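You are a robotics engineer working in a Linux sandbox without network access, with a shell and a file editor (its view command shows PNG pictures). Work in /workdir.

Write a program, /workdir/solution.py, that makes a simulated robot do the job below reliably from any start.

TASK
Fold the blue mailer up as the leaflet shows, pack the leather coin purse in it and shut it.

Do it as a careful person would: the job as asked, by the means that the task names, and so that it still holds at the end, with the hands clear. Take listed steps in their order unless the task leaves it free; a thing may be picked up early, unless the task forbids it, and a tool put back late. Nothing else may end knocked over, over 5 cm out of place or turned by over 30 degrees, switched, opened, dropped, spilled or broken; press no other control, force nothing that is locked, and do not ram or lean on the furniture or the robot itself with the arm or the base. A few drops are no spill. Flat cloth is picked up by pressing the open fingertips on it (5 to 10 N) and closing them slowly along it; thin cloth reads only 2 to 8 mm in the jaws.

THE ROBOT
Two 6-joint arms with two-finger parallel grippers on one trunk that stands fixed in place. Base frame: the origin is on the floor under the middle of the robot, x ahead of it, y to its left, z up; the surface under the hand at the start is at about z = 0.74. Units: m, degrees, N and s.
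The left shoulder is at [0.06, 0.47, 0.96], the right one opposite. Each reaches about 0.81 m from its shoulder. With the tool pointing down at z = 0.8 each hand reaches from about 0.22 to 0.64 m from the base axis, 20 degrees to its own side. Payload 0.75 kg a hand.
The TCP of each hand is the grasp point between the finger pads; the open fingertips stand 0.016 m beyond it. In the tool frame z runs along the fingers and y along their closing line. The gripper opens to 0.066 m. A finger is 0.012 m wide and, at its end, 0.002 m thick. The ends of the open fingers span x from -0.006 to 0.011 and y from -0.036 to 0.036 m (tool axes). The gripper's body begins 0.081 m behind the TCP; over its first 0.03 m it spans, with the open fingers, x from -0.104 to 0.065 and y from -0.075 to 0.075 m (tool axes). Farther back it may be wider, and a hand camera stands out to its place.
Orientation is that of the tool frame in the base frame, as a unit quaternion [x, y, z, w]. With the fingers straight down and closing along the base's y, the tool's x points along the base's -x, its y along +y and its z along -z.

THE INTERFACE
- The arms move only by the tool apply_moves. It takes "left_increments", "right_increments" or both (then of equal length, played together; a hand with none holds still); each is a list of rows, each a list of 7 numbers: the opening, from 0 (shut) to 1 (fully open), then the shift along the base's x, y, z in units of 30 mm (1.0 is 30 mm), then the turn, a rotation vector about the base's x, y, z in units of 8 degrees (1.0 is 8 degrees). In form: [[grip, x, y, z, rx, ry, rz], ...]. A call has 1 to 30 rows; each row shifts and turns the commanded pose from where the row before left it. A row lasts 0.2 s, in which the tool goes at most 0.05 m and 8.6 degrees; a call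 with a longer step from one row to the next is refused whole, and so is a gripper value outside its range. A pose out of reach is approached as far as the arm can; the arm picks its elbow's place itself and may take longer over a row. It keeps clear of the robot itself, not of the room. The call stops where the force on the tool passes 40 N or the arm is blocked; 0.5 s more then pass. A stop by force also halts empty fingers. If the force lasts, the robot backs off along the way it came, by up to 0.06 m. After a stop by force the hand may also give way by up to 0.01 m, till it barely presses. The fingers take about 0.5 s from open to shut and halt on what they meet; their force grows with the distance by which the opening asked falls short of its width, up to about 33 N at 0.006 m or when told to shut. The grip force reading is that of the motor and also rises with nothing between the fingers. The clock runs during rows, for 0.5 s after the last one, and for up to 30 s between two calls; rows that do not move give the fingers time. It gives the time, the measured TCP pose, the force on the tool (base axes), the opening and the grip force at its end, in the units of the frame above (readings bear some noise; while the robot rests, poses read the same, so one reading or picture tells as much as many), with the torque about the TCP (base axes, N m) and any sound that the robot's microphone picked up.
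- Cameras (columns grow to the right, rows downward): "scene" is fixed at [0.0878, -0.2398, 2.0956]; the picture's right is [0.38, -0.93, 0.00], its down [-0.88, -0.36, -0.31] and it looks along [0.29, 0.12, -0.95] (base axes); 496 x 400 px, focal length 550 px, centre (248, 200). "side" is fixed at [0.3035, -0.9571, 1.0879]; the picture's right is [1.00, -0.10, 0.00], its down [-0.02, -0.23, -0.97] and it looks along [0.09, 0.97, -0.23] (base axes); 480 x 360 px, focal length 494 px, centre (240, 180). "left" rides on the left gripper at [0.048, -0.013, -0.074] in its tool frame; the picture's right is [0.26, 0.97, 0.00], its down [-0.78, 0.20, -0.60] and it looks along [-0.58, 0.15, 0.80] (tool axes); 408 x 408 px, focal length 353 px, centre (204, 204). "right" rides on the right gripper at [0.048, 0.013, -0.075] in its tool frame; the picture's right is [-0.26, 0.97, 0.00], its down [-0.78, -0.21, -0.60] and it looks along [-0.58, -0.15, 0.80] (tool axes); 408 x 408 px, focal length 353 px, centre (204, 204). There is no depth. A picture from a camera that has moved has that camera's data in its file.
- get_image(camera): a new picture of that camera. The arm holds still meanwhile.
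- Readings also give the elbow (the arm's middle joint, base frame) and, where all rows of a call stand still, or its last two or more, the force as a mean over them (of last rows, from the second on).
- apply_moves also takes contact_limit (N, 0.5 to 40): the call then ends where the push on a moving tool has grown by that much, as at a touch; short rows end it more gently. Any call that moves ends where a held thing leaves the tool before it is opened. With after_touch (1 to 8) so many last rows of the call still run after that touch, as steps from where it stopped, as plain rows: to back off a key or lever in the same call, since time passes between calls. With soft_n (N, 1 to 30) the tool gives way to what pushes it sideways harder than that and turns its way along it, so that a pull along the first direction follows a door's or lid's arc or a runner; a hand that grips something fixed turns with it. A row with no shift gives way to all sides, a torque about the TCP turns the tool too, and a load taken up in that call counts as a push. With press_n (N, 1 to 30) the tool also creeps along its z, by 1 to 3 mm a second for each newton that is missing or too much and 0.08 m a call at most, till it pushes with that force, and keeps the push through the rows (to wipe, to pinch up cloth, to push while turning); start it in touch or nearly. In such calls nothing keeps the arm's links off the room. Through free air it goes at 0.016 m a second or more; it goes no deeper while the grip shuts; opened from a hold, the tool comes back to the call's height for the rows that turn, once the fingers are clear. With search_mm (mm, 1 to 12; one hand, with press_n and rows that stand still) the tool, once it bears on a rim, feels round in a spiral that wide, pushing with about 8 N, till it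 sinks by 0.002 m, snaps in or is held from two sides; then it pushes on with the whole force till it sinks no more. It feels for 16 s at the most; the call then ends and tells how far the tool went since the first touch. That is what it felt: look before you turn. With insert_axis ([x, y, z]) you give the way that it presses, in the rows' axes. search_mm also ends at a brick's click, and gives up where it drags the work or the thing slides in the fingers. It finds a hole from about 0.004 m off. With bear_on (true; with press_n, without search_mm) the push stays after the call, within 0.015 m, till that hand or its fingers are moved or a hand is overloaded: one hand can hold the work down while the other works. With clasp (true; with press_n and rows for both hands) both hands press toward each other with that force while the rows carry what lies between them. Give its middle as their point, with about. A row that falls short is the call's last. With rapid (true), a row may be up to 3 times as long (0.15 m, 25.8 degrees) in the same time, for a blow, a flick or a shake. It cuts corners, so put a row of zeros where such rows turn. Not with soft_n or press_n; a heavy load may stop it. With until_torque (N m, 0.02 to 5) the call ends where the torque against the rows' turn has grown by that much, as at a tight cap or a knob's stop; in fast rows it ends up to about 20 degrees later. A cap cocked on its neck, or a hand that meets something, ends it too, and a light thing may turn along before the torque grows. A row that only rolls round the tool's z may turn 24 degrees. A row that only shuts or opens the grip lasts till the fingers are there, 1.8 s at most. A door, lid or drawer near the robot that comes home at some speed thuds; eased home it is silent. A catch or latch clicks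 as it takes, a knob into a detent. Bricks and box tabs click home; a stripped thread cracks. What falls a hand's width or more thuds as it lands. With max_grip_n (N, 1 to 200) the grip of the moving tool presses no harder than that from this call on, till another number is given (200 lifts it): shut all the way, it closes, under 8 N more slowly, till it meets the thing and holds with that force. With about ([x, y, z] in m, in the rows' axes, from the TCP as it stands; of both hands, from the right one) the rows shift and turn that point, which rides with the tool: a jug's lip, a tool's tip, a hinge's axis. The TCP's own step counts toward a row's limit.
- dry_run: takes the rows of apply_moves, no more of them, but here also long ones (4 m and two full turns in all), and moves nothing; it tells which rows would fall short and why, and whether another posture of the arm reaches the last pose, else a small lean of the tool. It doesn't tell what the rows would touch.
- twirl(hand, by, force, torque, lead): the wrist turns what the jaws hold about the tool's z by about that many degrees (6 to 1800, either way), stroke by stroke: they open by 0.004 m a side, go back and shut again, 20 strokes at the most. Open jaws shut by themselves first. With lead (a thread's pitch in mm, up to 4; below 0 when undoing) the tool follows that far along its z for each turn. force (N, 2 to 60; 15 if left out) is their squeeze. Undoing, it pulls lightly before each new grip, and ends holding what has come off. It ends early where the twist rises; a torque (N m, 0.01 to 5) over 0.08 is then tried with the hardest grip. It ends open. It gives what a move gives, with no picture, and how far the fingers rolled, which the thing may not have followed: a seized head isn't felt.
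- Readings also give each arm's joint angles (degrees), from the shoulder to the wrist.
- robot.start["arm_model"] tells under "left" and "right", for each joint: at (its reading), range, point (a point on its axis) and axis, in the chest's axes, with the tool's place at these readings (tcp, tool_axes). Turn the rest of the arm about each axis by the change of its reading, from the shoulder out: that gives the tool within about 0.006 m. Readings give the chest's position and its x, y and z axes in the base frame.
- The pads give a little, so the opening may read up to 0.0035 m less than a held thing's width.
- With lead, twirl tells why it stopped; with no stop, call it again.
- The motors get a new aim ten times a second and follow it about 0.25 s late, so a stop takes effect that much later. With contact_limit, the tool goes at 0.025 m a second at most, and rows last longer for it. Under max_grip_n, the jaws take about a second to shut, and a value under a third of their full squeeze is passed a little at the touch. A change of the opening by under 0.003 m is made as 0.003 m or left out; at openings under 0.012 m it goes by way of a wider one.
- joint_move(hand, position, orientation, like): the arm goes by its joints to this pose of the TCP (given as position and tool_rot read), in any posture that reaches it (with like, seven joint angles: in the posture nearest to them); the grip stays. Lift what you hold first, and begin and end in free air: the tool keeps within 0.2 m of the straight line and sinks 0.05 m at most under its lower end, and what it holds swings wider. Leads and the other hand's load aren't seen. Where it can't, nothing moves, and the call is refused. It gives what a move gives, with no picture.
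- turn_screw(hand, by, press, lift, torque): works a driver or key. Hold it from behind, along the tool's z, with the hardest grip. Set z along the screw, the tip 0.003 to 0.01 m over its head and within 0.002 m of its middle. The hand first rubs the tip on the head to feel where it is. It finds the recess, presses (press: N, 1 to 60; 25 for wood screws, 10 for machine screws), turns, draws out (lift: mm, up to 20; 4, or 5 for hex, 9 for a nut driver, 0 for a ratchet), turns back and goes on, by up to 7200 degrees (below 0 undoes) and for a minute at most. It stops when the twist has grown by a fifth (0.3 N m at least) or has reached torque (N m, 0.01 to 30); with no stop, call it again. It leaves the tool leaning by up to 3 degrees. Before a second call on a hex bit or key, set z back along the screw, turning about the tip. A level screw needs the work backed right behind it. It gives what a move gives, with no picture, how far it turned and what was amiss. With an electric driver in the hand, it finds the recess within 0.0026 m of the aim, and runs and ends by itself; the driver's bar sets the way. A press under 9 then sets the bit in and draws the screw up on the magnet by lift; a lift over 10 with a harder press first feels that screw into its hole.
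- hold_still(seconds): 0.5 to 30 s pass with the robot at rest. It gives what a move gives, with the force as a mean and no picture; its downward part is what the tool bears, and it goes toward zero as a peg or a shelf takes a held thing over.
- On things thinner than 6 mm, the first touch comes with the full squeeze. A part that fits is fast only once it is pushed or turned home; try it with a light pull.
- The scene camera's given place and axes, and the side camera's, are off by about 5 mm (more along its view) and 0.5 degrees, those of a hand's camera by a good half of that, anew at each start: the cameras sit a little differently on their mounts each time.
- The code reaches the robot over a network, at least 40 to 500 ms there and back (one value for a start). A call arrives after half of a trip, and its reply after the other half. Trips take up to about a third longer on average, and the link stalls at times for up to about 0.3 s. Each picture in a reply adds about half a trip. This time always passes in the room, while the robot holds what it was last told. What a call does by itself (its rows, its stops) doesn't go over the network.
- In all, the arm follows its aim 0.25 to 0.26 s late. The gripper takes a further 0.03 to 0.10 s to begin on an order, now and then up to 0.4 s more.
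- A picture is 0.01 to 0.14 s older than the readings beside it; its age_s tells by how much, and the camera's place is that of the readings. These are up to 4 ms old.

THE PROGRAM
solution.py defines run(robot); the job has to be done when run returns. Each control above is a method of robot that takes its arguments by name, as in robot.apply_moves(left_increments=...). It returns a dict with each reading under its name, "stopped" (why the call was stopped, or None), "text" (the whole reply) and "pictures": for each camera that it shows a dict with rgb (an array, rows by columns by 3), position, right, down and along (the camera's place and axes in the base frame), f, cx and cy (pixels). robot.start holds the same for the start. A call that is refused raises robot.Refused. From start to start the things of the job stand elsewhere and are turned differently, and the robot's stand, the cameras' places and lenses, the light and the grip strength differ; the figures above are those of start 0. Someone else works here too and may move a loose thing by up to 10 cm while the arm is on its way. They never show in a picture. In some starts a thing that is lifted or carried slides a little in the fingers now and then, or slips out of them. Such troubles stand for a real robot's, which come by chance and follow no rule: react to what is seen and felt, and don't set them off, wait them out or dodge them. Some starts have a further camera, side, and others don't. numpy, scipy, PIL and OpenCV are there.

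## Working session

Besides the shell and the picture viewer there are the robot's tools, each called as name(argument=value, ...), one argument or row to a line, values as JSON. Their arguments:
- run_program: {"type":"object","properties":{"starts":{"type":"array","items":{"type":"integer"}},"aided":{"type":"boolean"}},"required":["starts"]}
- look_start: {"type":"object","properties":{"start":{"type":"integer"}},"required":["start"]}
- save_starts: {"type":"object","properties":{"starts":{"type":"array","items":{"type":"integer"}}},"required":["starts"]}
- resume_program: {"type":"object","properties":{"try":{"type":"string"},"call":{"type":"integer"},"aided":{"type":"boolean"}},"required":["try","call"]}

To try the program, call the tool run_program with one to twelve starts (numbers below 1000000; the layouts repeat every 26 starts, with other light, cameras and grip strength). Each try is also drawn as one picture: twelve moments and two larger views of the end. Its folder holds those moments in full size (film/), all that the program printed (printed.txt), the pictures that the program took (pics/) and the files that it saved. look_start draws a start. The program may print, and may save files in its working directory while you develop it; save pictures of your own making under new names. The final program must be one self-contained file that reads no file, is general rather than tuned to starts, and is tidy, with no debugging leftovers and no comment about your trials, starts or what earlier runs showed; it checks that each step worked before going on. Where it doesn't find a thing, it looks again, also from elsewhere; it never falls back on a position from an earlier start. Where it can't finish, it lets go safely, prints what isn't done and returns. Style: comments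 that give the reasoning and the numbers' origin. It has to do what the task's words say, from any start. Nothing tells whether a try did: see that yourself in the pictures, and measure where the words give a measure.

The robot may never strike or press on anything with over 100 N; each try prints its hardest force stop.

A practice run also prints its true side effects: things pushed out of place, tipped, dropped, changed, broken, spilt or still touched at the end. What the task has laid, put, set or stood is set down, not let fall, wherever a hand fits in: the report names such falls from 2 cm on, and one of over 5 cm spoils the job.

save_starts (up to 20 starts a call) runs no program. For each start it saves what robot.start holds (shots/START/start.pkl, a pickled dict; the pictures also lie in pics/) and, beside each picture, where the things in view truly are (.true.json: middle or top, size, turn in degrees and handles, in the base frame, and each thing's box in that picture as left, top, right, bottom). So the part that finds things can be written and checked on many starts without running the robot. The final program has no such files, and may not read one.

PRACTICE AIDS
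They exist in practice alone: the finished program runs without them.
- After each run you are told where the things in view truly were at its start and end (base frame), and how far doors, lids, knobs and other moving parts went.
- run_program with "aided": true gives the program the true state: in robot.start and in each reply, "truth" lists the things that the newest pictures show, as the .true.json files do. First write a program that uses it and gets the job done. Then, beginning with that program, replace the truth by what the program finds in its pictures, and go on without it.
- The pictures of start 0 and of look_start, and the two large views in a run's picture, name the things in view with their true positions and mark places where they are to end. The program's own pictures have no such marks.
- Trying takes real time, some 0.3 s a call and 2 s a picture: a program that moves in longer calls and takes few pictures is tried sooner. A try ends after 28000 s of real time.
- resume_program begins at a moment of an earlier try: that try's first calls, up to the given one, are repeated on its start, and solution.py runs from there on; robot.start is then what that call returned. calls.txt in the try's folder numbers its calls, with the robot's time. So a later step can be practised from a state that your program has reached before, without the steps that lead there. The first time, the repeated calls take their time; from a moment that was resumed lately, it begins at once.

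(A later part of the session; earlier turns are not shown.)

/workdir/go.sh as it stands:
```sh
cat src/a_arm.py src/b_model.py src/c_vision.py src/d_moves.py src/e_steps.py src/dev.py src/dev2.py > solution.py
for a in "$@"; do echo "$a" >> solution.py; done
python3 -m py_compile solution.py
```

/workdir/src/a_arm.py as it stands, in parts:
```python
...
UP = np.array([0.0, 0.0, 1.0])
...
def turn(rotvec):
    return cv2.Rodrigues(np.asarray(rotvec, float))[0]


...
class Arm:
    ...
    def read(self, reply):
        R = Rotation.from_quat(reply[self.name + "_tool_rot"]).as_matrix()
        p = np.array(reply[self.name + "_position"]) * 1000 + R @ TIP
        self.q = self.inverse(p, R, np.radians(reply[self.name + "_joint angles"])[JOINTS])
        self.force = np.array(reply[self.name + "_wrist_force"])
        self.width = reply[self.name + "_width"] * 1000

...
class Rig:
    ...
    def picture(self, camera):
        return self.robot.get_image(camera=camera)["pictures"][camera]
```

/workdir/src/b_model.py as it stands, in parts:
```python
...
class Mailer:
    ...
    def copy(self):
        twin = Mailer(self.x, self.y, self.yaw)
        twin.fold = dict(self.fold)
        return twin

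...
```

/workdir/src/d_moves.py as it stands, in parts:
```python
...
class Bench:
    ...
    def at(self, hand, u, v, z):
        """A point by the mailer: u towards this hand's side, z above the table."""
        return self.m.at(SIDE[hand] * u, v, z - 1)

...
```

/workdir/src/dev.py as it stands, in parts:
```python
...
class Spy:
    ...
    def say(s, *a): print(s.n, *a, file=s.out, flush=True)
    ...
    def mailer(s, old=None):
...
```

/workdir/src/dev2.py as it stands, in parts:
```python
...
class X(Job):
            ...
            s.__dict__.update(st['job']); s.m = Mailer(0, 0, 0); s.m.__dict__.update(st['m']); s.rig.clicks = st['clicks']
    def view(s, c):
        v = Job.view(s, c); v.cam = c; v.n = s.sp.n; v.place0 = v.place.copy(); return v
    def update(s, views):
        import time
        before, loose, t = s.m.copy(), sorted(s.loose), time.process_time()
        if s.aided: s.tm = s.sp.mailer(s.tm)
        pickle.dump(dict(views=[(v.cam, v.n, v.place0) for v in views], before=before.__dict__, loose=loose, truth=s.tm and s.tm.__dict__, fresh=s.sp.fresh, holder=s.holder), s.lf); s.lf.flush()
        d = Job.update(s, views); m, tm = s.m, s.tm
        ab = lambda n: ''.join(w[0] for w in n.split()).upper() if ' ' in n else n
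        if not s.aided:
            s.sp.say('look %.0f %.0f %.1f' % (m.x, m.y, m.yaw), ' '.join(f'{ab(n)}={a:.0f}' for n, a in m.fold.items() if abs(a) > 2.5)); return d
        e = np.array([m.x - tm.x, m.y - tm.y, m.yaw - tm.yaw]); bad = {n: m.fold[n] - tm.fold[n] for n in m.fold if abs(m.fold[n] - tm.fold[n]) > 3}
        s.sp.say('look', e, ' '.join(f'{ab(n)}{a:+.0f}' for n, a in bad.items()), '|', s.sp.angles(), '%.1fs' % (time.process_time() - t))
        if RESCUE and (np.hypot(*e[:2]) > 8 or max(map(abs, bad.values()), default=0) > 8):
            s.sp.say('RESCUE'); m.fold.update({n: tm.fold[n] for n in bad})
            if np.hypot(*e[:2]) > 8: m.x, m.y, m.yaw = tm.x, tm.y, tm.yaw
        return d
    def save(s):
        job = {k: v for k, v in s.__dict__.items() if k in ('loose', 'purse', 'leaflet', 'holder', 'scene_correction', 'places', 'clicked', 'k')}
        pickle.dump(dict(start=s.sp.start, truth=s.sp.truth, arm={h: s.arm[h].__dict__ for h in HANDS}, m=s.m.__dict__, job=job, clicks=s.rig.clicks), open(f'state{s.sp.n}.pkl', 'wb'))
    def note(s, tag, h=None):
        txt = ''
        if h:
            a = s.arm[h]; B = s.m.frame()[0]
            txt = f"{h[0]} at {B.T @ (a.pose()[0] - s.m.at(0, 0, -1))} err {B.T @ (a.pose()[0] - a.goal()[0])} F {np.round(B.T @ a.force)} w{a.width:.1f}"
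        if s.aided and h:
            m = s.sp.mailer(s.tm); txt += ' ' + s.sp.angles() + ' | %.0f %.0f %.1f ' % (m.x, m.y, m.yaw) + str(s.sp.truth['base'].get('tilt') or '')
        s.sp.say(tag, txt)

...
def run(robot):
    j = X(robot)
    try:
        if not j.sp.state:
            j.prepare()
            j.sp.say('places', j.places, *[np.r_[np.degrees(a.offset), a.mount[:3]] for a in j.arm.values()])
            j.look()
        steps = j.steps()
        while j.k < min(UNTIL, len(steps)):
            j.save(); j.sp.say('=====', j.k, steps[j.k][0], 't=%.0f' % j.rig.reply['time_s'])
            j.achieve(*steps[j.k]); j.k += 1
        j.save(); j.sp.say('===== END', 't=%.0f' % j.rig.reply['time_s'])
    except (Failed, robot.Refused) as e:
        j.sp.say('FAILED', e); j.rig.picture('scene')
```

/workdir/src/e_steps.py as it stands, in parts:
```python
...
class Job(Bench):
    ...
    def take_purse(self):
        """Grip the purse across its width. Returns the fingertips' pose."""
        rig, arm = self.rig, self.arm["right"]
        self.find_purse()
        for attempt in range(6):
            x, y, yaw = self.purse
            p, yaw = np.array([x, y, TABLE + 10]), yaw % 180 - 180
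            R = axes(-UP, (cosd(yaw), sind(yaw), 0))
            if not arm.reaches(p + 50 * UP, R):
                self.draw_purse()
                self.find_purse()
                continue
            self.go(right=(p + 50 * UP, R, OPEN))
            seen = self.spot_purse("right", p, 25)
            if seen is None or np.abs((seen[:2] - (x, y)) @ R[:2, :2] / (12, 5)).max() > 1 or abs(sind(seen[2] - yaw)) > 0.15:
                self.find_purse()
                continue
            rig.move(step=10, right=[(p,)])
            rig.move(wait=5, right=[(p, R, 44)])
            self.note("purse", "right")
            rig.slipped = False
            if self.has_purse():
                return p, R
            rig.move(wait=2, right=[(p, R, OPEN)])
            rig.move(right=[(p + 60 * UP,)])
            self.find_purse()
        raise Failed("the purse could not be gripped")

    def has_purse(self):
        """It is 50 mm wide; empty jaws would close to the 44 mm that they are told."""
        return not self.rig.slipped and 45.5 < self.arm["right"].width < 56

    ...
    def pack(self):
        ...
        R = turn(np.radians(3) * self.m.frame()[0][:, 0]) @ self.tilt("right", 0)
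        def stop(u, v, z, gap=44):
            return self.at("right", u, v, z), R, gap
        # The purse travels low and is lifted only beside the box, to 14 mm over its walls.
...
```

run_program(
  starts=[20,3,8,13],
  aided=true,
)

```text
start 20: the program crashed; ended at 133 s after 73 calls; force stops 0; side effects: none; picture: runs/056_start20/film.png
truly, at the start (base frame, m): blue mailer middle [0.383, 0.064, 0.741], turned -94.0 degrees; leather coin purse middle [0.456, -0.198, 0.752], turned 50.0 degrees; blue mailer inside top [0.387, 0.063, 0.742], turned -94.0 degrees; blue mailer left outer wall middle [0.391, 0.174, 0.741], turned to -0.0 degrees (shut 90.0, open 0.0); blue mailer left wall top middle [0.393, 0.201, 0.741], turned to -0.0 degrees (shut 90.0, open 0.0); blue mailer left inner wall middle [0.395, 0.226, 0.741], turned to 0.0 degrees (shut 90.0, open 0.0); blue mailer left front ear middle [0.318, 0.175, 0.741], turned to -0.0 degrees (shut 90.0, open 0.0); blue mailer left back ear middle [0.464, 0.164, 0.741], turned to 0.0 degrees (shut 90.0, open 0.0); blue mailer front wall middle [0.309, 0.069, 0.741], turned to 0.0 degrees (shut 90.0, open 0.0); blue mailer back wall middle [0.458, 0.058, 0.741], turned to -0.0 degrees (shut 90.0, open 0.0); blue mailer left lid wing middle [0.54, 0.146, 0.741], turned to 0.0 degrees (shut 90.0, open 0.0); blue mailer lid middle [0.531, 0.052, 0.741], turned to -0.0 degrees (shut 90.0, open 0.0); blue mailer right outer wall middle [0.375, -0.047, 0.741], turned to -0.0 degrees (shut 90.0, open 0.0); blue mailer right front ear middle [0.302, -0.037, 0.741], turned to -0.0 degrees (shut 90.0, open 0.0); blue mailer right back ear middle [0.448, -0.048, 0.741], turned to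 0.0 degrees (shut 90.0, open 0.0); blue mailer right inner wall middle [0.371, -0.099, 0.741], turned to 0.0 degrees (shut 90.0, open 0.0)
truly, at the end (base frame, m): blue mailer middle [0.383, 0.064, 0.741], turned -94.0 degrees; leather coin purse middle [0.501, -0.34, 0.752], turned 90.0 degrees; blue mailer inside top [0.387, 0.063, 0.742], turned -94.0 degrees; blue mailer left inner wall middle [0.395, 0.226, 0.741], turned to 0.0 degrees (shut 90.0, open 0.0); blue mailer left wall top middle [0.393, 0.201, 0.741], turned to -0.0 degrees (shut 90.0, open 0.0); blue mailer left outer wall middle [0.391, 0.174, 0.741], turned to -0.0 degrees (shut 90.0, open 0.0); blue mailer left back ear middle [0.464, 0.164, 0.741], turned to 0.0 degrees (shut 90.0, open 0.0); blue mailer left front ear middle [0.318, 0.175, 0.741], turned to -0.0 degrees (shut 90.0, open 0.0); blue mailer left lid wing middle [0.54, 0.146, 0.741], turned to 0.0 degrees (shut 90.0, open 0.0); blue mailer back wall middle [0.458, 0.058, 0.741], turned to -0.0 degrees (shut 90.0, open 0.0); blue mailer lid middle [0.531, 0.052, 0.741], turned to -0.0 degrees (shut 90.0, open 0.0); blue mailer front wall middle [0.309, 0.069, 0.741], turned to 0.0 degrees (shut 90.0, open 0.0); blue mailer tuck flap middle [0.601, 0.047, 0.741], turned to -0.0 degrees (shut 90.0, open 0.0); blue mailer right back ear middle [0.448, -0.048, 0.741], turned to 0.0 degrees (shut 90.0, open 0.0); blue mailer right lid wing middle [0.526, -0.042, 0.741], turned to 0.0 degrees (shut 90.0, open 0.0); blue mailer right outer wall middle [0.375, -0.047, 0.741], turned to -0.0 degrees (shut 90.0, open 0.0)
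truly, parts that move: blue mailer left outer wall turns from 90 (shut) to 0 (open) degrees: -0 at the start, -0 to -0 on the way, -0 at the end; blue mailer left wall top turns from 90 (shut) to 0 (open) degrees: -0 at the start, -0 to -0 on the way, -0 at the end; blue mailer left inner wall turns from 90 (shut) to 0 (open) degrees: 0 at the start, 0 to 0 on the way, 0 at the end; blue mailer left front ear turns from 90 (shut) to 0 (open) degrees: -0 at the start, -0 to -0 on the way, -0 at the end; blue mailer left back ear turns from 90 (shut) to 0 (open) degrees: 0 at the start, 0 to 0 on the way, 0 at the end; blue mailer front wall turns from 90 (shut) to 0 (open) degrees: 0 at the start, 0 to 0 on the way, 0 at the end; blue mailer back wall turns from 90 (shut) to 0 (open) degrees: -0 at the start, -0 to -0 on the way, -0 at the end; blue mailer left lid wing turns from 90 (shut) to 0 (open) degrees: 0 at the start, 0 to 0 on the way, 0 at the end
Traceback (most recent call last):
  File "solution.py", line 1673, in run
    j.achieve(*steps[j.k]); j.k += 1
    ~~~~~~~~~^^^^^^^^^^^^^
  File "solution.py", line 1546, in achieve
    self.bring(*place)
    ~~~~~~~~~~^^^^^^^^
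  File "solution.py", line 1035, in bring
    self.slide(way)
    ~~~~~~~~~~^^^^^
  File "solution.py", line 1044, in slide
    spots = [(155, -15), (110, 10), (60, 0)] + [(100, 160), (50, 130)] * (self.m.fold["back"] < 3)
                                               ~~~~~~~~~~~~~~~~~~~~~~~~^~~~~~~~~~~~~~~~~~~~~~~~~~~
TypeError: can't multiply sequence by non-int of type 'numpy.bool'

start 3: the program crashed; ended at 148 s after 87 calls; force stops 0; side effects: none; picture: runs/056_start3/film.png
truly, at the start (base frame, m): blue mailer middle [0.441, 0.15, 0.741], turned -82.0 degrees; leather coin purse middle [0.605, -0.085, 0.752], turned -3.0 degrees; blue mailer inside top [0.445, 0.151, 0.742], turned -82.0 degrees; blue mailer left front ear middle [0.353, 0.245, 0.741], turned to -0.0 degrees (shut 90.0, open 0.0); blue mailer left outer wall middle [0.425, 0.26, 0.741], turned to -0.0 degrees (shut 90.0, open 0.0); blue mailer front wall middle [0.368, 0.14, 0.741], turned to 0.0 degrees (shut 90.0, open 0.0); blue mailer left wall top middle [0.421, 0.287, 0.741], turned to -0.0 degrees (shut 90.0, open 0.0); blue mailer left inner wall middle [0.418, 0.312, 0.741], turned to 0.0 degrees (shut 90.0, open 0.0); blue mailer left back ear middle [0.499, 0.266, 0.741], turned to 0.0 degrees (shut 90.0, open 0.0); blue mailer back wall middle [0.516, 0.161, 0.741], turned to -0.0 degrees (shut 90.0, open 0.0); blue mailer right front ear middle [0.384, 0.035, 0.741], turned to -0.0 degrees (shut 90.0, open 0.0); blue mailer right outer wall middle [0.458, 0.041, 0.741], turned to -0.0 degrees (shut 90.0, open 0.0); blue mailer left lid wing middle [0.576, 0.266, 0.741], turned to 0.0 degrees (shut 90.0, open 0.0); blue mailer right wall top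 middle [0.462, 0.014, 0.741], turned to 0.0 degrees (shut 90.0, open 0.0); blue mailer lid middle [0.589, 0.172, 0.741], turned to -0.0 degrees (shut 90.0, open 0.0); blue mailer right back ear middle [0.53, 0.056, 0.741], turned to 0.0 degrees (shut 90.0, open 0.0)
truly, at the end (base frame, m): blue mailer middle [0.441, 0.15, 0.741], turned -82.0 degrees; leather coin purse middle [0.497, -0.348, 0.752], turned -91.0 degrees; blue mailer inside top [0.445, 0.151, 0.742], turned -82.0 degrees; blue mailer left inner wall middle [0.418, 0.312, 0.741], turned to 0.0 degrees (shut 90.0, open 0.0); blue mailer left wall top middle [0.421, 0.287, 0.741], turned to -0.0 degrees (shut 90.0, open 0.0); blue mailer left back ear middle [0.499, 0.266, 0.741], turned to 0.0 degrees (shut 90.0, open 0.0); blue mailer left outer wall middle [0.425, 0.26, 0.741], turned to -0.0 degrees (shut 90.0, open 0.0); blue mailer left lid wing middle [0.576, 0.266, 0.741], turned to 0.0 degrees (shut 90.0, open 0.0); blue mailer left front ear middle [0.353, 0.245, 0.741], turned to -0.0 degrees (shut 90.0, open 0.0); blue mailer back wall middle [0.516, 0.161, 0.741], turned to -0.0 degrees (shut 90.0, open 0.0); blue mailer lid middle [0.589, 0.172, 0.741], turned to -0.0 degrees (shut 90.0, open 0.0); blue mailer front wall middle [0.368, 0.14, 0.741], turned to 0.0 degrees (shut 90.0, open 0.0); blue mailer tuck flap middle [0.658, 0.182, 0.741], turned to -0.0 degrees (shut 90.0, open 0.0); blue mailer right back ear middle [0.53, 0.056, 0.741], turned to 0.0 degrees (shut 90.0, open 0.0); blue mailer right lid wing middle [0.604, 0.079, 0.741], turned to 0.0 degrees (shut 90.0, open 0.0); blue mailer right outer wall middle [0.458, 0.041, 0.741], turned to -0.0 degrees (shut 90.0,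 open 0.0)
truly, parts that move: blue mailer left front ear turns from 90 (shut) to 0 (open) degrees: -0 at the start, -0 to -0 on the way, -0 at the end; blue mailer left outer wall turns from 90 (shut) to 0 (open) degrees: -0 at the start, -0 to -0 on the way, -0 at the end; blue mailer front wall turns from 90 (shut) to 0 (open) degrees: 0 at the start, 0 to 0 on the way, 0 at the end; blue mailer left wall top turns from 90 (shut) to 0 (open) degrees: -0 at the start, -0 to -0 on the way, -0 at the end; blue mailer left inner wall turns from 90 (shut) to 0 (open) degrees: 0 at the start, 0 to 0 on the way, 0 at the end; blue mailer left back ear turns from 90 (shut) to 0 (open) degrees: 0 at the start, 0 to 0 on the way, 0 at the end; blue mailer back wall turns from 90 (shut) to 0 (open) degrees: -0 at the start, -0 to -0 on the way, -0 at the end; blue mailer right front ear turns from 90 (shut) to 0 (open) degrees: -0 at the start, -0 to -0 on the way, -0 at the end
Traceback (most recent call last):
  File "solution.py", line 1673, in run
    j.achieve(*steps[j.k]); j.k += 1
    ~~~~~~~~~^^^^^^^^^^^^^
  File "solution.py", line 1546, in achieve
    self.bring(*place)
    ~~~~~~~~~~^^^^^^^^
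  File "solution.py", line 1035, in bring
    self.slide(way)
    ~~~~~~~~~~^^^^^
  File "solution.py", line 1044, in slide
    spots = [(155, -15), (110, 10), (60, 0)] + [(100, 160), (50, 130)] * (self.m.fold["back"] < 3)
                                               ~~~~~~~~~~~~~~~~~~~~~~~~^~~~~~~~~~~~~~~~~~~~~~~~~~~
TypeError: can't multiply sequence by non-int of type 'numpy.bool'

start 8: the program crashed; ended at 138 s after 76 calls; force stops 0; side effects: none; picture: runs/056_start8/film.png
truly, at the start (base frame, m): blue mailer middle [0.266, 0.067, 0.741], turned -118.0 degrees; leather coin purse middle [0.379, -0.189, 0.752], turned 18.0 degrees; blue mailer inside top [0.269, 0.065, 0.742], turned -118.0 degrees; blue mailer left back ear middle [0.38, 0.127, 0.741], turned to 0.0 degrees (shut 90.0, open 0.0); blue mailer left wall top middle [0.33, 0.189, 0.741], turned to -0.0 degrees (shut 90.0, open 0.0); blue mailer left inner wall middle [0.342, 0.212, 0.741], turned to 0.0 degrees (shut 90.0, open 0.0); blue mailer left outer wall middle [0.317, 0.165, 0.741], turned to -0.0 degrees (shut 90.0, open 0.0); blue mailer left lid wing middle [0.443, 0.081, 0.741], turned to 0.0 degrees (shut 90.0, open 0.0); blue mailer left front ear middle [0.25, 0.195, 0.741], turned to -0.0 degrees (shut 90.0, open 0.0); blue mailer back wall middle [0.332, 0.032, 0.741], turned to -0.0 degrees (shut 90.0, open 0.0); blue mailer lid middle [0.398, -0.002, 0.741], turned to -0.0 degrees (shut 90.0, open 0.0); blue mailer front wall middle [0.2, 0.101, 0.741], turned to 0.0 degrees (shut 90.0, open 0.0); blue mailer right lid wing middle [0.355, -0.086, 0.741], turned to 0.0 degrees (shut 90.0, open 0.0); blue mailer tuck flap middle [0.46, -0.035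, 0.741], turned to -0.0 degrees (shut 90.0, open 0.0); blue mailer right back ear middle [0.282, -0.061, 0.741], turned to 0.0 degrees (shut 90.0, open 0.0); mailer leaflet middle [0.638, -0.001, 0.873], turned -79.0 degrees
truly, at the end (base frame, m): blue mailer middle [0.266, 0.067, 0.741], turned -118.0 degrees; leather coin purse middle [0.494, -0.342, 0.752], turned 90.0 degrees; blue mailer inside top [0.269, 0.065, 0.742], turned -118.0 degrees; blue mailer left inner wall middle [0.342, 0.212, 0.741], turned to 0.0 degrees (shut 90.0, open 0.0); blue mailer left wall top middle [0.33, 0.189, 0.741], turned to -0.0 degrees (shut 90.0, open 0.0); blue mailer left front ear middle [0.25, 0.195, 0.741], turned to -0.0 degrees (shut 90.0, open 0.0); blue mailer left outer wall middle [0.317, 0.165, 0.741], turned to -0.0 degrees (shut 90.0, open 0.0); blue mailer left back ear middle [0.38, 0.127, 0.741], turned to 0.0 degrees (shut 90.0, open 0.0); blue mailer front wall middle [0.2, 0.101, 0.741], turned to 0.0 degrees (shut 90.0, open 0.0); blue mailer left lid wing middle [0.443, 0.081, 0.741], turned to 0.0 degrees (shut 90.0, open 0.0); blue mailer back wall middle [0.332, 0.032, 0.741], turned to -0.0 degrees (shut 90.0, open 0.0); blue mailer lid middle [0.398, -0.002, 0.741], turned to -0.0 degrees (shut 90.0, open 0.0); blue thread cone middle [0.76, -0.54, 0.802], turned 90.0 degrees; blue mailer right outer wall middle [0.214, -0.032, 0.741], turned to -0.0 degrees (shut 90.0, open 0.0); blue mailer right back ear middle [0.282, -0.061, 0.741], turned to 0.0 degrees (shut 90.0, open 0.0); blue mailer tuck flap middle [0.46, -0.035, 0.741], turned to -0.0 degrees (shut 90.0, open 0.0)
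truly, parts that move: blue mailer left back ear turns from 90 (shut) to 0 (open) degrees: 0 at the start, 0 to 0 on the way, 0 at the end; blue mailer left wall top turns from 90 (shut) to 0 (open) degrees: -0 at the start, -0 to -0 on the way, -0 at the end; blue mailer left inner wall turns from 90 (shut) to 0 (open) degrees: 0 at the start, 0 to 0 on the way, 0 at the end; blue mailer left outer wall turns from 90 (shut) to 0 (open) degrees: -0 at the start, -0 to -0 on the way, -0 at the end; blue mailer left lid wing turns from 90 (shut) to 0 (open) degrees: 0 at the start, 0 to 0 on the way, 0 at the end; blue mailer left front ear turns from 90 (shut) to 0 (open) degrees: -0 at the start, -0 to -0 on the way, -0 at the end; blue mailer back wall turns from 90 (shut) to 0 (open) degrees: -0 at the start, -0 to -0 on the way, -0 at the end; blue mailer lid turns from 90 (shut) to 0 (open) degrees: -0 at the start, -0 to -0 on the way, -0 at the end
Traceback (most recent call last):
  File "solution.py", line 1673, in run
    j.achieve(*steps[j.k]); j.k += 1
    ~~~~~~~~~^^^^^^^^^^^^^
  File "solution.py", line 1546, in achieve
    self.bring(*place)
    ~~~~~~~~~~^^^^^^^^
  File "solution.py", line 1035, in bring
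    self.slide(way)
    ~~~~~~~~~~^^^^^
  File "solution.py", line 1044, in slide
    spots = [(155, -15), (110, 10), (60, 0)] + [(100, 160), (50, 130)] * (self.m.fold["back"] < 3)
                                               ~~~~~~~~~~~~~~~~~~~~~~~~^~~~~~~~~~~~~~~~~~~~~~~~~~~
TypeError: can't multiply sequence by non-int of type 'numpy.bool'

start 13: the program crashed; ended at 124 s after 72 calls; force stops 0; side effects: none; picture: runs/056_start13/film.png
truly, at the start (base frame, m): blue mailer middle [0.418, 0.1, 0.741], turned -73.0 degrees; leather coin purse middle [0.492, -0.118, 0.752], turned 21.0 degrees; blue mailer inside top [0.422, 0.101, 0.742], turned -73.0 degrees; blue mailer right front ear middle [0.379, -0.023, 0.741], turned to -0.0 degrees (shut 90.0, open 0.0); blue mailer right inner wall middle [0.466, -0.057, 0.741], turned to 0.0 degrees (shut 90.0, open 0.0); blue mailer right wall top middle [0.458, -0.032, 0.741], turned to -0.0 degrees (shut 90.0, open 0.0); blue mailer right outer wall middle [0.45, -0.006, 0.741], turned to -0.0 degrees (shut 90.0, open 0.0); blue mailer front wall middle [0.346, 0.078, 0.741], turned to 0.0 degrees (shut 90.0, open 0.0); blue mailer left inner wall middle [0.37, 0.256, 0.741], turned to 0.0 degrees (shut 90.0, open 0.0); blue mailer left wall top middle [0.377, 0.231, 0.741], turned to -0.0 degrees (shut 90.0, open 0.0); blue mailer left outer wall middle [0.385, 0.206, 0.741], turned to -0.0 degrees (shut 90.0, open 0.0); blue mailer left front ear middle [0.316, 0.18, 0.741], turned to -0.0 degrees (shut 90.0, open 0.0); blue mailer left back ear middle [0.457, 0.223, 0.741], turned to 0.0 degrees (shut 90.0, open 0.0); blue mailer right back ear middle [0.519, 0.02, 0.741],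 turned to 0.0 degrees (shut 90.0, open 0.0); blue mailer left lid wing middle [0.534, 0.234, 0.741], turned to 0.0 degrees (shut 90.0, open 0.0); blue mailer back wall middle [0.49, 0.122, 0.741], turned to -0.0 degrees (shut 90.0, open 0.0)
truly, at the end (base frame, m): blue mailer middle [0.418, 0.1, 0.741], turned -73.0 degrees; leather coin purse middle [0.493, -0.35, 0.752], turned 87.0 degrees; blue mailer inside top [0.422, 0.101, 0.742], turned -73.0 degrees; blue mailer left back ear middle [0.457, 0.223, 0.741], turned to 0.0 degrees (shut 90.0, open 0.0); blue mailer left inner wall middle [0.37, 0.256, 0.741], turned to 0.0 degrees (shut 90.0, open 0.0); blue mailer left lid wing middle [0.534, 0.234, 0.741], turned to 0.0 degrees (shut 90.0, open 0.0); blue mailer left wall top middle [0.377, 0.231, 0.741], turned to -0.0 degrees (shut 90.0, open 0.0); blue mailer left outer wall middle [0.385, 0.206, 0.741], turned to -0.0 degrees (shut 90.0, open 0.0); blue mailer left front ear middle [0.316, 0.18, 0.741], turned to -0.0 degrees (shut 90.0, open 0.0); blue mailer lid middle [0.56, 0.143, 0.741], turned to -0.0 degrees (shut 90.0, open 0.0); blue mailer back wall middle [0.49, 0.122, 0.741], turned to -0.0 degrees (shut 90.0, open 0.0); blue mailer tuck flap middle [0.627, 0.164, 0.741], turned to -0.0 degrees (shut 90.0, open 0.0); mailer leaflet middle [0.749, 0.212, 0.873], turned -81.0 degrees; blue mailer front wall middle [0.346, 0.078, 0.741], turned to 0.0 degrees (shut 90.0, open 0.0); blue mailer right lid wing middle [0.589, 0.054, 0.741], turned to 0.0 degrees (shut 90.0, open 0.0); blue mailer right back ear middle [0.519, 0.02, 0.741], turned to 0.0 degrees (shut 90.0, open 0.0)
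truly, parts that move: blue mailer right front ear turns from 90 (shut) to 0 (open) degrees: -0 at the start, -0 to -0 on the way, -0 at the end; blue mailer right inner wall turns from 90 (shut) to 0 (open) degrees: 0 at the start, 0 to 0 on the way, 0 at the end; blue mailer right wall top turns from 90 (shut) to 0 (open) degrees: -0 at the start, -0 to -0 on the way, -0 at the end; blue mailer right outer wall turns from 90 (shut) to 0 (open) degrees: -0 at the start, -0 to -0 on the way, -0 at the end; blue mailer front wall turns from 90 (shut) to 0 (open) degrees: 0 at the start, 0 to 0 on the way, 0 at the end; blue mailer left inner wall turns from 90 (shut) to 0 (open) degrees: 0 at the start, 0 to 0 on the way, 0 at the end; blue mailer left wall top turns from 90 (shut) to 0 (open) degrees: -0 at the start, -0 to -0 on the way, -0 at the end; blue mailer left outer wall turns from 90 (shut) to 0 (open) degrees: -0 at the start, -0 to -0 on the way, -0 at the end
Traceback (most recent call last):
  File "solution.py", line 1673, in run
    j.achieve(*steps[j.k]); j.k += 1
    ~~~~~~~~~^^^^^^^^^^^^^
  File "solution.py", line 1546, in achieve
    self.bring(*place)
    ~~~~~~~~~~^^^^^^^^
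  File "solution.py", line 1035, in bring
    self.slide(way)
    ~~~~~~~~~~^^^^^
  File "solution.py", line 1044, in slide
    spots = [(155, -15), (110, 10), (60, 0)] + [(100, 160), (50, 130)] * (self.m.fold["back"] < 3)
                                               ~~~~~~~~~~~~~~~~~~~~~~~~^~~~~~~~~~~~~~~~~~~~~~~~~~~
TypeError: can't multiply sequence by non-int of type 'numpy.bool'
```

```bash
cd /workdir && sed -i 's/ + \[(100, 160), (50, 130)\] \* (self.m.fold\["back"\] < 3)/ + ([(100, 160), (50, 130)] if self.m.fold["back"] < 3 else [])/' src/e_steps.py && for s in 20 3 8 13; do echo "## $s"; cut -c1-220 runs/056_start$s/out.txt; done
```

```text
## 20
49 gauged 20 [0.9 0.7 0.8 0.9 0.6 0.7 0.6 0.9 0.5 1.8 1.  1.6 0.7 0.7 0.7 0.8 0.5 0.5 1.3 0.8] 
50 places ((320, 40), (320, 40), (400, 0), (400, 0)) [ 0.7 -0.  -0.  -0.7 -0.2 -2.1 -2.2 -1.3  1.7] [-0.8  0.4 -0.9  2.   1.6 -0.1 -1.7  0.4  1. ]
54 look [-0.7 -1.  -0.2]  |  0.4s
54 ===== 0 the purse out of the way t=107
55 purse scene [ 469. -179. -132.] 0.41 
57 purse right [ 454. -198. -130.] 0.84 
58 purse scene [ 453. -199. -130.] 0.89 
59 purse right [ 455. -198. -129.] 0.84 
61 purse right [ 455. -198. -129.] 0.59 
63 purse r at [254.4  91.1   7.6] err [ 0.4 -2.1 -2.4] F [ 4. -7.  7.] w45.9  | 383 63 -94.4 
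70 look [-0.6 -0.9 -0.2]  |  0.5s
71 purse scene [ 521. -318.  -99.] 0.00 
73 purse right [ 499. -338.  -90.] 0.80 
73 ===== 1 the lid off the table t=133
## 3
48 gauged 20 [1.7 1.2 0.5 0.9 0.9 2.  1.2 1.  0.9 1.2 0.3 0.5 0.3 0.3 0.9 0.7 0.8 0.4 0.4 0.9] 
49 places ((np.float64(365.5447400100826), np.float64(75.54474001008259)), (np.float64(365.5447400100826), np.float64(75.54474001008259)), (np.float64(415.5447400100826), 0), (np.float64(415.5447400100826), 0)) [-0.7  0.
53 look [0.3 2.8 0.6]  |  0.4s
53 ===== 0 the purse out of the way t=91
54 purse scene [ 608.  -80. -182.] 0.29 
56 purse right [ 605.  -81. -182.] 0.88 
57 purse scene [ 607.  -80. -183.] 0.97 
59 purse right [ 606.  -79. -182.] 0.80 
62 drawn r at [289.4  57.4  25.1] err [ 0.7 -1.5  3.1] F [-7. 14.  0.] w0.0  | 441 150 -81.6 
64 purse scene [ 543. -125. -182.] 0.23 
66 purse right [ 542. -124. -183.] 0.86 
69 drawn r at [324.2 -13.7  24.2] err [ 1.  -2.3  2.2] F [-6. 14.  0.] w0.0  | 441 150 -81.6 
71 purse scene [ 480. -169. -183.] 0.40 
73 purse right [ 479. -168. -182.] 0.87 
75 purse right [ 480. -169. -182.] 0.55 
77 purse r at [322.3 -14.2   9.3] err [-0.8 -0.7 -0.7] F [-0. -1.  7.] w46.4  | 441 150 -81.6 
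84 look [0.1 2.8 0.6]  |  0.5s
85 purse scene [ 501. -343.  -90.] 0.94 
87 purse right [ 500. -340.  -92.] 0.76 
87 ===== 1 the lid off the table t=148
## 8
52 gauged 19 [1.1 1.4 1.2 0.8 1.  0.6 1.5 1.3 1.2 2.2 0.8 0.5 1.3 1.  1.7 1.3 1.2 0.5 0.7] 
53 places ((np.float64(272.0), 40), (285, 40), (400, 0), (np.float64(365.0), 0)) [-0.7 -0.1  0.4  1.3 -1.4  0.8  3.6 -1.1 -1.8] [-0.3 -0.   0.1  1.2 -1.6 -0.9  2.  -1.9 -7.2]
57 look [ 4.   1.7 -0.2]  |  0.4s
57 ===== 0 the purse out of the way t=111
58 purse scene [ 381. -186. -164.] 0.44 
60 purse right [ 384. -189. -162.] 0.89 
61 purse scene [ 383. -187. -164.] 0.93 
62 purse right [ 384. -189. -162.] 0.90 
64 purse right [ 383. -186. -162.] 0.55 
66 purse r at [175.6 220.1   7.1] err [ 1.1 -0.9 -2.9] F [0. 0. 8.] w46.4  | 266 67 -117.6 
73 look [ 4.   1.8 -0.2]  |  0.3s
74 purse scene [ 497. -341.  -92.] 0.61 
76 purse right [ 499. -342.  -92.] 0.84 
76 ===== 1 the lid off the table t=137
## 13
48 gauged 20 [0.7 1.  1.1 1.1 1.5 1.2 1.3 0.8 1.  1.3 1.1 0.7 0.7 0.9 0.9 1.3 1.  0.6 0.9 1.2] 
49 places ((np.float64(323.7451421434416), 40), (np.float64(323.7451421434416), 40), (400, 0), (400, 0)) [-0.7  0.1  0.3 -1.3  2.9  0.1 -1.5  3.6  1.1] [ 1.9  0.2 -0.3 -1.9 -2.  -0.5 -3.2  0.1  3.8]
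53 look [-4.9  7.6  1.2]  |  0.4s
53 RESCUE
53 ===== 0 the purse out of the way t=96
54 purse scene [ 489. -108. -158.] 0.56 
56 purse right [ 492. -111. -156.] 0.84 
57 purse scene [ 490. -108. -158.] 0.95 
58 purse right [ 492. -111. -156.] 0.83 
60 purse right [ 490. -109. -158.] 0.59 
62 purse r at [223.1   8.2   5.7] err [-0.  -1.2 -4.3] F [-5. 15.  7.] w46.4  | 418 100 -73.0 
69 look [-4.9  7.6  1.2]  |  0.5s
69 RESCUE
70 purse scene [ 497. -336.  -93.] 0.00 
72 purse right [ 499. -342.  -92.] 0.79 
72 ===== 1 the lid off the table t=123
```

```bash
cd /workdir && python3 - <<'E'
s=open('src/e_steps.py').read()
s=s.replace("[(p, R, 44)]","[(p, R, 41)]").replace("gap=44):\n            return self.at(\"right\"","gap=41):\n            return self.at(\"right\"").replace("would close to the 44 mm","would close to the 41 mm").replace("45.5 < self.arm","43.5 < self.arm")
open('src/e_steps.py','w').write(s)
s=open('src/dev2.py').read()
s=s.replace('''        if s.aided: s.tm = s.sp.mailer(s.tm)
''','''        if s.aided: s.tm = s.true()
''').replace('''    def view(s, c):''','''    def true(s):
        s.raw = s.sp.mailer(s.__dict__.get('raw')); t = s.raw.copy()
        if 'gauge' not in s.__dict__: s.gauge = (s.m.yaw - t.yaw, np.array([t.x, t.y, 0]), np.array([s.m.x, s.m.y, 0])); s.sp.say('gauge', s.gauge[0], s.gauge[2] - s.gauge[1])
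        t.x, t.y, _ = turn(UP * np.radians(s.gauge[0])) @ (np.array([t.x, t.y, 0]) - s.gauge[1]) + s.gauge[2]; t.yaw += s.gauge[0]
        return t
    def view(s, c):''').replace("m = s.sp.mailer(s.tm); txt","m = s.true(); txt").replace("'clicked', 'k')","'clicked', 'k', 'gauge')").replace("j.sp.say('places', j.places,","j.sp.say('places', np.round(j.places).ravel(),")
s=s.replace("        j.sp.say('FAILED', e); j.rig.picture('scene')","        j.sp.say('FAILED', e); j.rig.picture('scene')\n    except Exception:\n        import traceback; j.sp.say(traceback.format_exc())")
s=s.replace("        if s.aided and h:","        if s.aided and h and 'gauge' in s.__dict__:")
open('src/dev2.py','w').write(s)
E
sh go.sh
```

```text
(no output)
```

run_program(
  starts=[20,3,8,13],
  aided=true,
)

```text
start 20: the program ran to its end; ended at 850 s after 381 calls; force stops 0; side effects: none; picture: runs/057_start20/film.png
truly, at the start (base frame, m): blue mailer middle [0.383, 0.064, 0.741], turned -94.0 degrees; leather coin purse middle [0.456, -0.198, 0.752], turned 50.0 degrees; blue mailer inside top [0.387, 0.063, 0.742], turned -94.0 degrees; blue mailer left outer wall middle [0.391, 0.174, 0.741], turned to -0.0 degrees (shut 90.0, open 0.0); blue mailer left wall top middle [0.393, 0.201, 0.741], turned to -0.0 degrees (shut 90.0, open 0.0); blue mailer left inner wall middle [0.395, 0.226, 0.741], turned to 0.0 degrees (shut 90.0, open 0.0); blue mailer left front ear middle [0.318, 0.175, 0.741], turned to -0.0 degrees (shut 90.0, open 0.0); blue mailer left back ear middle [0.464, 0.164, 0.741], turned to 0.0 degrees (shut 90.0, open 0.0); blue mailer front wall middle [0.309, 0.069, 0.741], turned to 0.0 degrees (shut 90.0, open 0.0);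 blue mailer back wall middle [0.458, 0.058, 0.741], turned to -0.0 degrees (shut 90.0, open 0.0); blue mailer left lid wing middle [0.54, 0.146, 0.741], turned to 0.0 degrees (shut 90.0, open 0.0); blue mailer lid middle [0.531, 0.052, 0.741], turned to -0.0 degrees (shut 90.0, open 0.0); blue mailer right outer wall middle [0.375, -0.047, 0.741], turned to -0.0 degrees (shut 90.0, open 0.0); blue mailer right front ear middle [0.302, -0.037, 0.741], turned to -0.0 degrees (shut 90.0, open 0.0); blue mailer right back ear middle [0.448, -0.048, 0.741], turned to 0.0 degrees (shut 90.0, open 0.0); blue mailer right inner wall middle [0.371, -0.099, 0.741], turned to 0.0 degrees (shut 90.0, open 0.0)
truly, at the end (base frame, m): blue mailer middle [0.318, 0.025, 0.741], turned -90.0 degrees; leather coin purse middle [0.501, -0.34, 0.752], turned 90.0 degrees; blue mailer inside top [0.322, 0.025, 0.743], turned -90.0 degrees; blue mailer right inner wall middle [0.317, -0.138, 0.742], turned to 0.1 degrees (shut 90.0, open 0.0); blue mailer left inner wall middle [0.318, 0.189, 0.741], turned to 0.0 degrees (shut 90.0, open 0.0); blue mailer right wall top middle [0.318, -0.112, 0.741], turned to 0.6 degrees (shut 90.0, open 0.0); blue mailer left wall top middle [0.318, 0.163, 0.741], turned to -0.1 degrees (shut 90.0, open 0.0); blue mailer right outer wall middle [0.318, -0.086, 0.741], turned to -0.0 degrees (shut 90.0, open 0.0); blue mailer left outer wall middle [0.318, 0.137, 0.741], turned to 0.0 degrees (shut 90.0, open 0.0); blue mailer right back ear middle [0.39, -0.081, 0.749], turned to -0.0 degrees (shut 90.0, open 0.0); blue mailer left back ear middle [0.39, 0.131, 0.749], turned to -0.0 degrees (shut 90.0, open 0.0); blue mailer right front ear middle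 [0.244, -0.08, 0.741], turned to 0.0 degrees (shut 90.0, open 0.0); blue mailer left front ear middle [0.245, 0.132, 0.741], turned to 0.0 degrees (shut 90.0, open 0.0); blue mailer right lid wing middle [0.462, -0.069, 0.776], turned to 0.0 degrees (shut 90.0, open 0.0); blue mailer left lid wing middle [0.462, 0.119, 0.777], turned to 1.4 degrees (shut 90.0, open 0.0); blue mailer back wall middle [0.391, 0.025, 0.75], turned to 21.7 degrees (shut 90.0, open 0.0)
truly, parts that move: blue mailer left outer wall turns from 90 (shut) to 0 (open) degrees: -0 at the start, -0 to -0 on the way, 0 at the end; blue mailer left wall top turns from 90 (shut) to 0 (open) degrees: -0 at the start, -0.1 to -0 on the way, -0.1 at the end; blue mailer left inner wall turns from 90 (shut) to 0 (open) degrees: 0 at the start, 0 to 0.2 on the way, 0 at the end; blue mailer left front ear turns from 90 (shut) to 0 (open) degrees: -0 at the start, -0 to -0 on the way, 0 at the end; blue mailer left back ear turns from 90 (shut) to 0 (open) degrees: 0 at the start, 0 to 0 on the way, -0 at the end; blue mailer front wall turns from 90 (shut) to 0 (open) degrees: 0 at the start, 0 to 0.1 on the way, 0.1 at the end; blue mailer back wall turns from 90 (shut) to 0 (open) degrees: -0 at the start, -0 to 73.3 on the way, 21.7 at the end; blue mailer left lid wing turns from 90 (shut) to 0 (open) degrees: 0 at the start, -0.1 to 4.7 on the way, 1.4 at the end

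start 3: the program ran to its end; ended at 629 s after 319 calls; force stops 0; side effects: none; picture: runs/057_start3/film.png
truly, at the start (base frame, m): blue mailer middle [0.441, 0.15, 0.741], turned -82.0 degrees; leather coin purse middle [0.605, -0.085, 0.752], turned -3.0 degrees; blue mailer inside top [0.445, 0.151, 0.742], turned -82.0 degrees; blue mailer left front ear middle [0.353, 0.245, 0.741], turned to -0.0 degrees (shut 90.0, open 0.0); blue mailer left outer wall middle [0.425, 0.26, 0.741], turned to -0.0 degrees (shut 90.0, open 0.0); blue mailer front wall middle [0.368, 0.14, 0.741], turned to 0.0 degrees (shut 90.0, open 0.0); blue mailer left wall top middle [0.421, 0.287, 0.741], turned to -0.0 degrees (shut 90.0, open 0.0); blue mailer left inner wall middle [0.418, 0.312, 0.741], turned to 0.0 degrees (shut 90.0, open 0.0); blue mailer left back ear middle [0.499, 0.266, 0.741], turned to 0.0 degrees (shut 90.0, open 0.0); blue mailer back wall middle [0.516, 0.161, 0.741], turned to -0.0 degrees (shut 90.0, open 0.0); blue mailer right front ear middle [0.384, 0.035, 0.741], turned to -0.0 degrees (shut 90.0, open 0.0); blue mailer right outer wall middle [0.458, 0.041, 0.741], turned to -0.0 degrees (shut 90.0, open 0.0); blue mailer left lid wing middle [0.576, 0.266, 0.741], turned to 0.0 degrees (shut 90.0, open 0.0); blue mailer right wall top middle [0.462, 0.014, 0.741], turned to 0.0 degrees (shut 90.0, open 0.0); blue mailer lid middle [0.589, 0.172, 0.741], turned to -0.0 degrees (shut 90.0, open 0.0); blue mailer right back ear middle [0.53, 0.056, 0.741], turned to 0.0 degrees (shut 90.0, open 0.0)
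truly, at the end (base frame, m): blue mailer middle [0.365, 0.062, 0.741], turned -91.0 degrees; leather coin purse middle [0.497, -0.349, 0.752], turned -91.0 degrees; blue mailer inside top [0.369, 0.062, 0.743], turned -91.0 degrees; blue mailer left inner wall middle [0.367, 0.226, 0.741], turned to 0.1 degrees (shut 90.0, open 0.0); blue mailer right inner wall middle [0.362, -0.101, 0.741], turned to 0.1 degrees (shut 90.0, open 0.0); blue mailer left wall top middle [0.366, 0.2, 0.741], turned to -0.0 degrees (shut 90.0, open 0.0); blue mailer right wall top middle [0.363, -0.075, 0.741], turned to -0.1 degrees (shut 90.0, open 0.0); blue mailer right back ear middle [0.437, -0.045, 0.743], turned to 0.0 degrees (shut 90.0, open 0.0); blue mailer left outer wall middle [0.366, 0.173, 0.741], turned to 0.0 degrees (shut 90.0, open 0.0); blue mailer right outer wall middle [0.363, -0.049, 0.741], turned to 0.0 degrees (shut 90.0, open 0.0); blue mailer left back ear middle [0.439, 0.167, 0.743], turned to 0.0 degrees (shut 90.0, open 0.0); blue mailer right lid wing middle [0.513, -0.034, 0.75], turned to 0.0 degrees (shut 90.0, open 0.0); blue mailer left lid wing middle [0.516, 0.155, 0.75], turned to 0.4 degrees (shut 90.0, open 0.0); blue mailer left front ear middle [0.292, 0.169, 0.741], turned to 0.0 degrees (shut 90.0, open 0.0); blue mailer right front ear middle [0.29, -0.043, 0.741], turned to -0.0 degrees (shut 90.0, open 0.0); blue mailer back wall middle [0.44, 0.061, 0.744], turned to 5.7 degrees (shut 90.0, open 0.0)
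truly, parts that move: blue mailer left front ear turns from 90 (shut) to 0 (open) degrees: -0 at the start, -0 to -0 on the way, 0 at the end; blue mailer left outer wall turns from 90 (shut) to 0 (open) degrees: -0 at the start, -0 to -0 on the way, 0 at the end; blue mailer front wall turns from 90 (shut) to 0 (open) degrees: 0 at the start, 0 to 0 on the way, -0 at the end; blue mailer left wall top turns from 90 (shut) to 0 (open) degrees: -0 at the start, -0 to -0 on the way, -0 at the end; blue mailer left inner wall turns from 90 (shut) to 0 (open) degrees: 0 at the start, 0 to 0.1 on the way, 0.1 at the end; blue mailer left back ear turns from 90 (shut) to 0 (open) degrees: 0 at the start, 0 to 0 on the way, 0 at the end; blue mailer back wall turns from 90 (shut) to 0 (open) degrees: -0 at the start, -0 to 23.9 on the way, 5.7 at the end; blue mailer right front ear turns from 90 (shut) to 0 (open) degrees: -0 at the start, -0 to -0 on the way, -0 at the end

start 8: the program ran to its end; ended at 223 s after 133 calls; force stops 0; side effects: none; picture: runs/057_start8/film.png
truly, at the start (base frame, m): blue mailer middle [0.266, 0.067, 0.741], turned -118.0 degrees; leather coin purse middle [0.379, -0.189, 0.752], turned 18.0 degrees; blue mailer inside top [0.269, 0.065, 0.742], turned -118.0 degrees; blue mailer left back ear middle [0.38, 0.127, 0.741], turned to 0.0 degrees (shut 90.0, open 0.0); blue mailer left wall top middle [0.33, 0.189, 0.741], turned to -0.0 degrees (shut 90.0, open 0.0); blue mailer left inner wall middle [0.342, 0.212, 0.741], turned to 0.0 degrees (shut 90.0, open 0.0); blue mailer left outer wall middle [0.317, 0.165, 0.741], turned to -0.0 degrees (shut 90.0, open 0.0); blue mailer left lid wing middle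 [0.443, 0.081, 0.741], turned to 0.0 degrees (shut 90.0, open 0.0); blue mailer left front ear middle [0.25, 0.195, 0.741], turned to -0.0 degrees (shut 90.0, open 0.0); blue mailer back wall middle [0.332, 0.032, 0.741], turned to -0.0 degrees (shut 90.0, open 0.0); blue mailer lid middle [0.398, -0.002, 0.741], turned to -0.0 degrees (shut 90.0, open 0.0); blue mailer front wall middle [0.2, 0.101, 0.741], turned to 0.0 degrees (shut 90.0, open 0.0); blue mailer right lid wing middle [0.355, -0.086, 0.741], turned to 0.0 degrees (shut 90.0, open 0.0); blue mailer tuck flap middle [0.46, -0.035, 0.741], turned to -0.0 degrees (shut 90.0, open 0.0); blue mailer right back ear middle [0.282, -0.061, 0.741], turned to 0.0 degrees (shut 90.0, open 0.0); mailer leaflet middle [0.638, -0.001, 0.873], turned -79.0 degrees
truly, at the end (base frame, m): blue mailer middle [0.27, 0.034, 0.741], turned -90.0 degrees; leather coin purse middle [0.493, -0.343, 0.752], turned 90.0 degrees; blue mailer inside top [0.274, 0.034, 0.743], turned -90.0 degrees; blue mailer right inner wall middle [0.27, -0.129, 0.741], turned to 0.1 degrees (shut 90.0, open 0.0); blue mailer left inner wall middle [0.27, 0.198, 0.741], turned to 0.0 degrees (shut 90.0, open 0.0); blue mailer right wall top middle [0.27, -0.103, 0.741], turned to -0.1 degrees (shut 90.0, open 0.0); blue mailer left wall top middle [0.27, 0.172, 0.741], turned to 0.1 degrees (shut 90.0, open 0.0); blue mailer right back ear middle [0.344, -0.072, 0.741], turned to 0.0 degrees (shut 90.0, open 0.0); blue mailer right outer wall middle [0.27, -0.077, 0.741], turned to 0.0 degrees (shut 90.0, open 0.0); blue mailer left back ear middle [0.343, 0.141, 0.741], turned to 0.0 degrees (shut 90.0, open 0.0); blue mailer left outer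 wall middle [0.27, 0.145, 0.741], turned to -0.0 degrees (shut 90.0, open 0.0); blue mailer right lid wing middle [0.421, -0.06, 0.741], turned to 0.0 degrees (shut 90.0, open 0.0); blue mailer right front ear middle [0.197, -0.072, 0.741], turned to 0.1 degrees (shut 90.0, open 0.0); blue mailer left lid wing middle [0.42, 0.129, 0.741], turned to 0.0 degrees (shut 90.0, open 0.0); blue mailer left front ear middle [0.196, 0.14, 0.741], turned to 0.0 degrees (shut 90.0, open 0.0); blue mailer back wall middle [0.345, 0.035, 0.741], turned to -0.0 degrees (shut 90.0, open 0.0)
truly, parts that move: blue mailer left back ear turns from 90 (shut) to 0 (open) degrees: 0 at the start, 0 to 0 on the way, 0 at the end; blue mailer left wall top turns from 90 (shut) to 0 (open) degrees: -0 at the start, -0 to 0.1 on the way, 0.1 at the end; blue mailer left inner wall turns from 90 (shut) to 0 (open) degrees: 0 at the start, 0 to 0 on the way, 0 at the end; blue mailer left outer wall turns from 90 (shut) to 0 (open) degrees: -0 at the start, -0 to 0.1 on the way, -0 at the end; blue mailer left lid wing turns from 90 (shut) to 0 (open) degrees: 0 at the start, 0 to 0 on the way, 0 at the end; blue mailer left front ear turns from 90 (shut) to 0 (open) degrees: -0 at the start, -0 to -0 on the way, 0 at the end; blue mailer back wall turns from 90 (shut) to 0 (open) degrees: -0 at the start, -0 to -0 on the way, -0 at the end; blue mailer lid turns from 90 (shut) to 0 (open) degrees: -0 at the start, -0 to -0 on the way, -0 at the end
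While getting the lid off the table: the right hand could not reach
While getting the lid off the table: the right hand could not reach
While getting the lid off the table: the right hand could not reach
While getting the lid off the table: the right hand could not reach

start 13: the program ran to its end; ended at 620 s after 313 calls; force stops 0; side effects: none; picture: runs/057_start13/film.png
truly, at the start (base frame, m): blue mailer middle [0.418, 0.1, 0.741], turned -73.0 degrees; leather coin purse middle [0.492, -0.118, 0.752], turned 21.0 degrees; blue mailer inside top [0.422, 0.101, 0.742], turned -73.0 degrees; blue mailer right front ear middle [0.379, -0.023, 0.741], turned to -0.0 degrees (shut 90.0, open 0.0); blue mailer right inner wall middle [0.466, -0.057, 0.741], turned to 0.0 degrees (shut 90.0, open 0.0); blue mailer right wall top middle [0.458, -0.032, 0.741], turned to -0.0 degrees (shut 90.0, open 0.0); blue mailer right outer wall middle [0.45, -0.006, 0.741], turned to -0.0 degrees (shut 90.0, open 0.0); blue mailer front wall middle [0.346, 0.078, 0.741], turned to 0.0 degrees (shut 90.0, open 0.0); blue mailer left inner wall middle [0.37, 0.256, 0.741], turned to 0.0 degrees (shut 90.0, open 0.0); blue mailer left wall top middle [0.377, 0.231, 0.741], turned to -0.0 degrees (shut 90.0, open 0.0); blue mailer left outer wall middle [0.385, 0.206, 0.741], turned to -0.0 degrees (shut 90.0, open 0.0); blue mailer left front ear middle [0.316, 0.18, 0.741], turned to -0.0 degrees (shut 90.0, open 0.0); blue mailer left back ear middle [0.457, 0.223, 0.741], turned to 0.0 degrees (shut 90.0, open 0.0); blue mailer right back ear middle [0.519, 0.02, 0.741], turned to 0.0 degrees (shut 90.0, open 0.0); blue mailer left lid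 wing middle [0.534, 0.234, 0.741], turned to 0.0 degrees (shut 90.0, open 0.0); blue mailer back wall middle [0.49, 0.122, 0.741], turned to -0.0 degrees (shut 90.0, open 0.0)
truly, at the end (base frame, m): blue mailer middle [0.329, 0.025, 0.741], turned -89.0 degrees; leather coin purse middle [0.494, -0.351, 0.752], turned 87.0 degrees; blue mailer inside top [0.333, 0.025, 0.743], turned -89.0 degrees; blue mailer right inner wall middle [0.331, -0.139, 0.741], turned to 0.1 degrees (shut 90.0, open 0.0); blue mailer left inner wall middle [0.327, 0.188, 0.741], turned to 0.1 degrees (shut 90.0, open 0.0); blue mailer right wall top middle [0.33, -0.113, 0.741], turned to -0.1 degrees (shut 90.0, open 0.0); blue mailer left wall top middle [0.327, 0.162, 0.741], turned to -0.1 degrees (shut 90.0, open 0.0); blue mailer right back ear middle [0.403, -0.081, 0.743], turned to 0.0 degrees (shut 90.0, open 0.0); blue mailer right outer wall middle [0.33, -0.086, 0.741], turned to 0.0 degrees (shut 90.0, open 0.0); blue mailer left back ear middle [0.401, 0.132, 0.743], turned to 0.0 degrees (shut 90.0, open 0.0); blue mailer left outer wall middle [0.328, 0.136, 0.741], turned to 0.0 degrees (shut 90.0, open 0.0); blue mailer right lid wing middle [0.48, -0.068, 0.748], turned to -0.0 degrees (shut 90.0, open 0.0); blue mailer left lid wing middle [0.478, 0.121, 0.748], turned to 1.0 degrees (shut 90.0, open 0.0); blue mailer right front ear middle [0.256, -0.082, 0.741], turned to 0.0 degrees (shut 90.0, open 0.0); blue mailer left front ear middle [0.254, 0.13, 0.741], turned to 0.0 degrees (shut 90.0, open 0.0); blue mailer back wall middle [0.404, 0.026, 0.743], turned to 4.6 degrees (shut 90.0, open 0.0)
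truly, parts that move: blue mailer right front ear turns from 90 (shut) to 0 (open) degrees: -0 at the start, -0 to -0 on the way, 0 at the end; blue mailer right inner wall turns from 90 (shut) to 0 (open) degrees: 0 at the start, 0 to 0.1 on the way, 0.1 at the end; blue mailer right wall top turns from 90 (shut) to 0 (open) degrees: -0 at the start, -0.1 to -0 on the way, -0.1 at the end; blue mailer right outer wall turns from 90 (shut) to 0 (open) degrees: -0 at the start, -0 to -0 on the way, 0 at the end; blue mailer front wall turns from 90 (shut) to 0 (open) degrees: 0 at the start, 0 to 0.1 on the way, 0 at the end; blue mailer left inner wall turns from 90 (shut) to 0 (open) degrees: 0 at the start, 0 to 0.2 on the way, 0.1 at the end; blue mailer left wall top turns from 90 (shut) to 0 (open) degrees: -0 at the start, -0.2 to -0 on the way, -0.1 at the end; blue mailer left outer wall turns from 90 (shut) to 0 (open) degrees: -0 at the start, -0 to -0 on the way, 0 at the end
```

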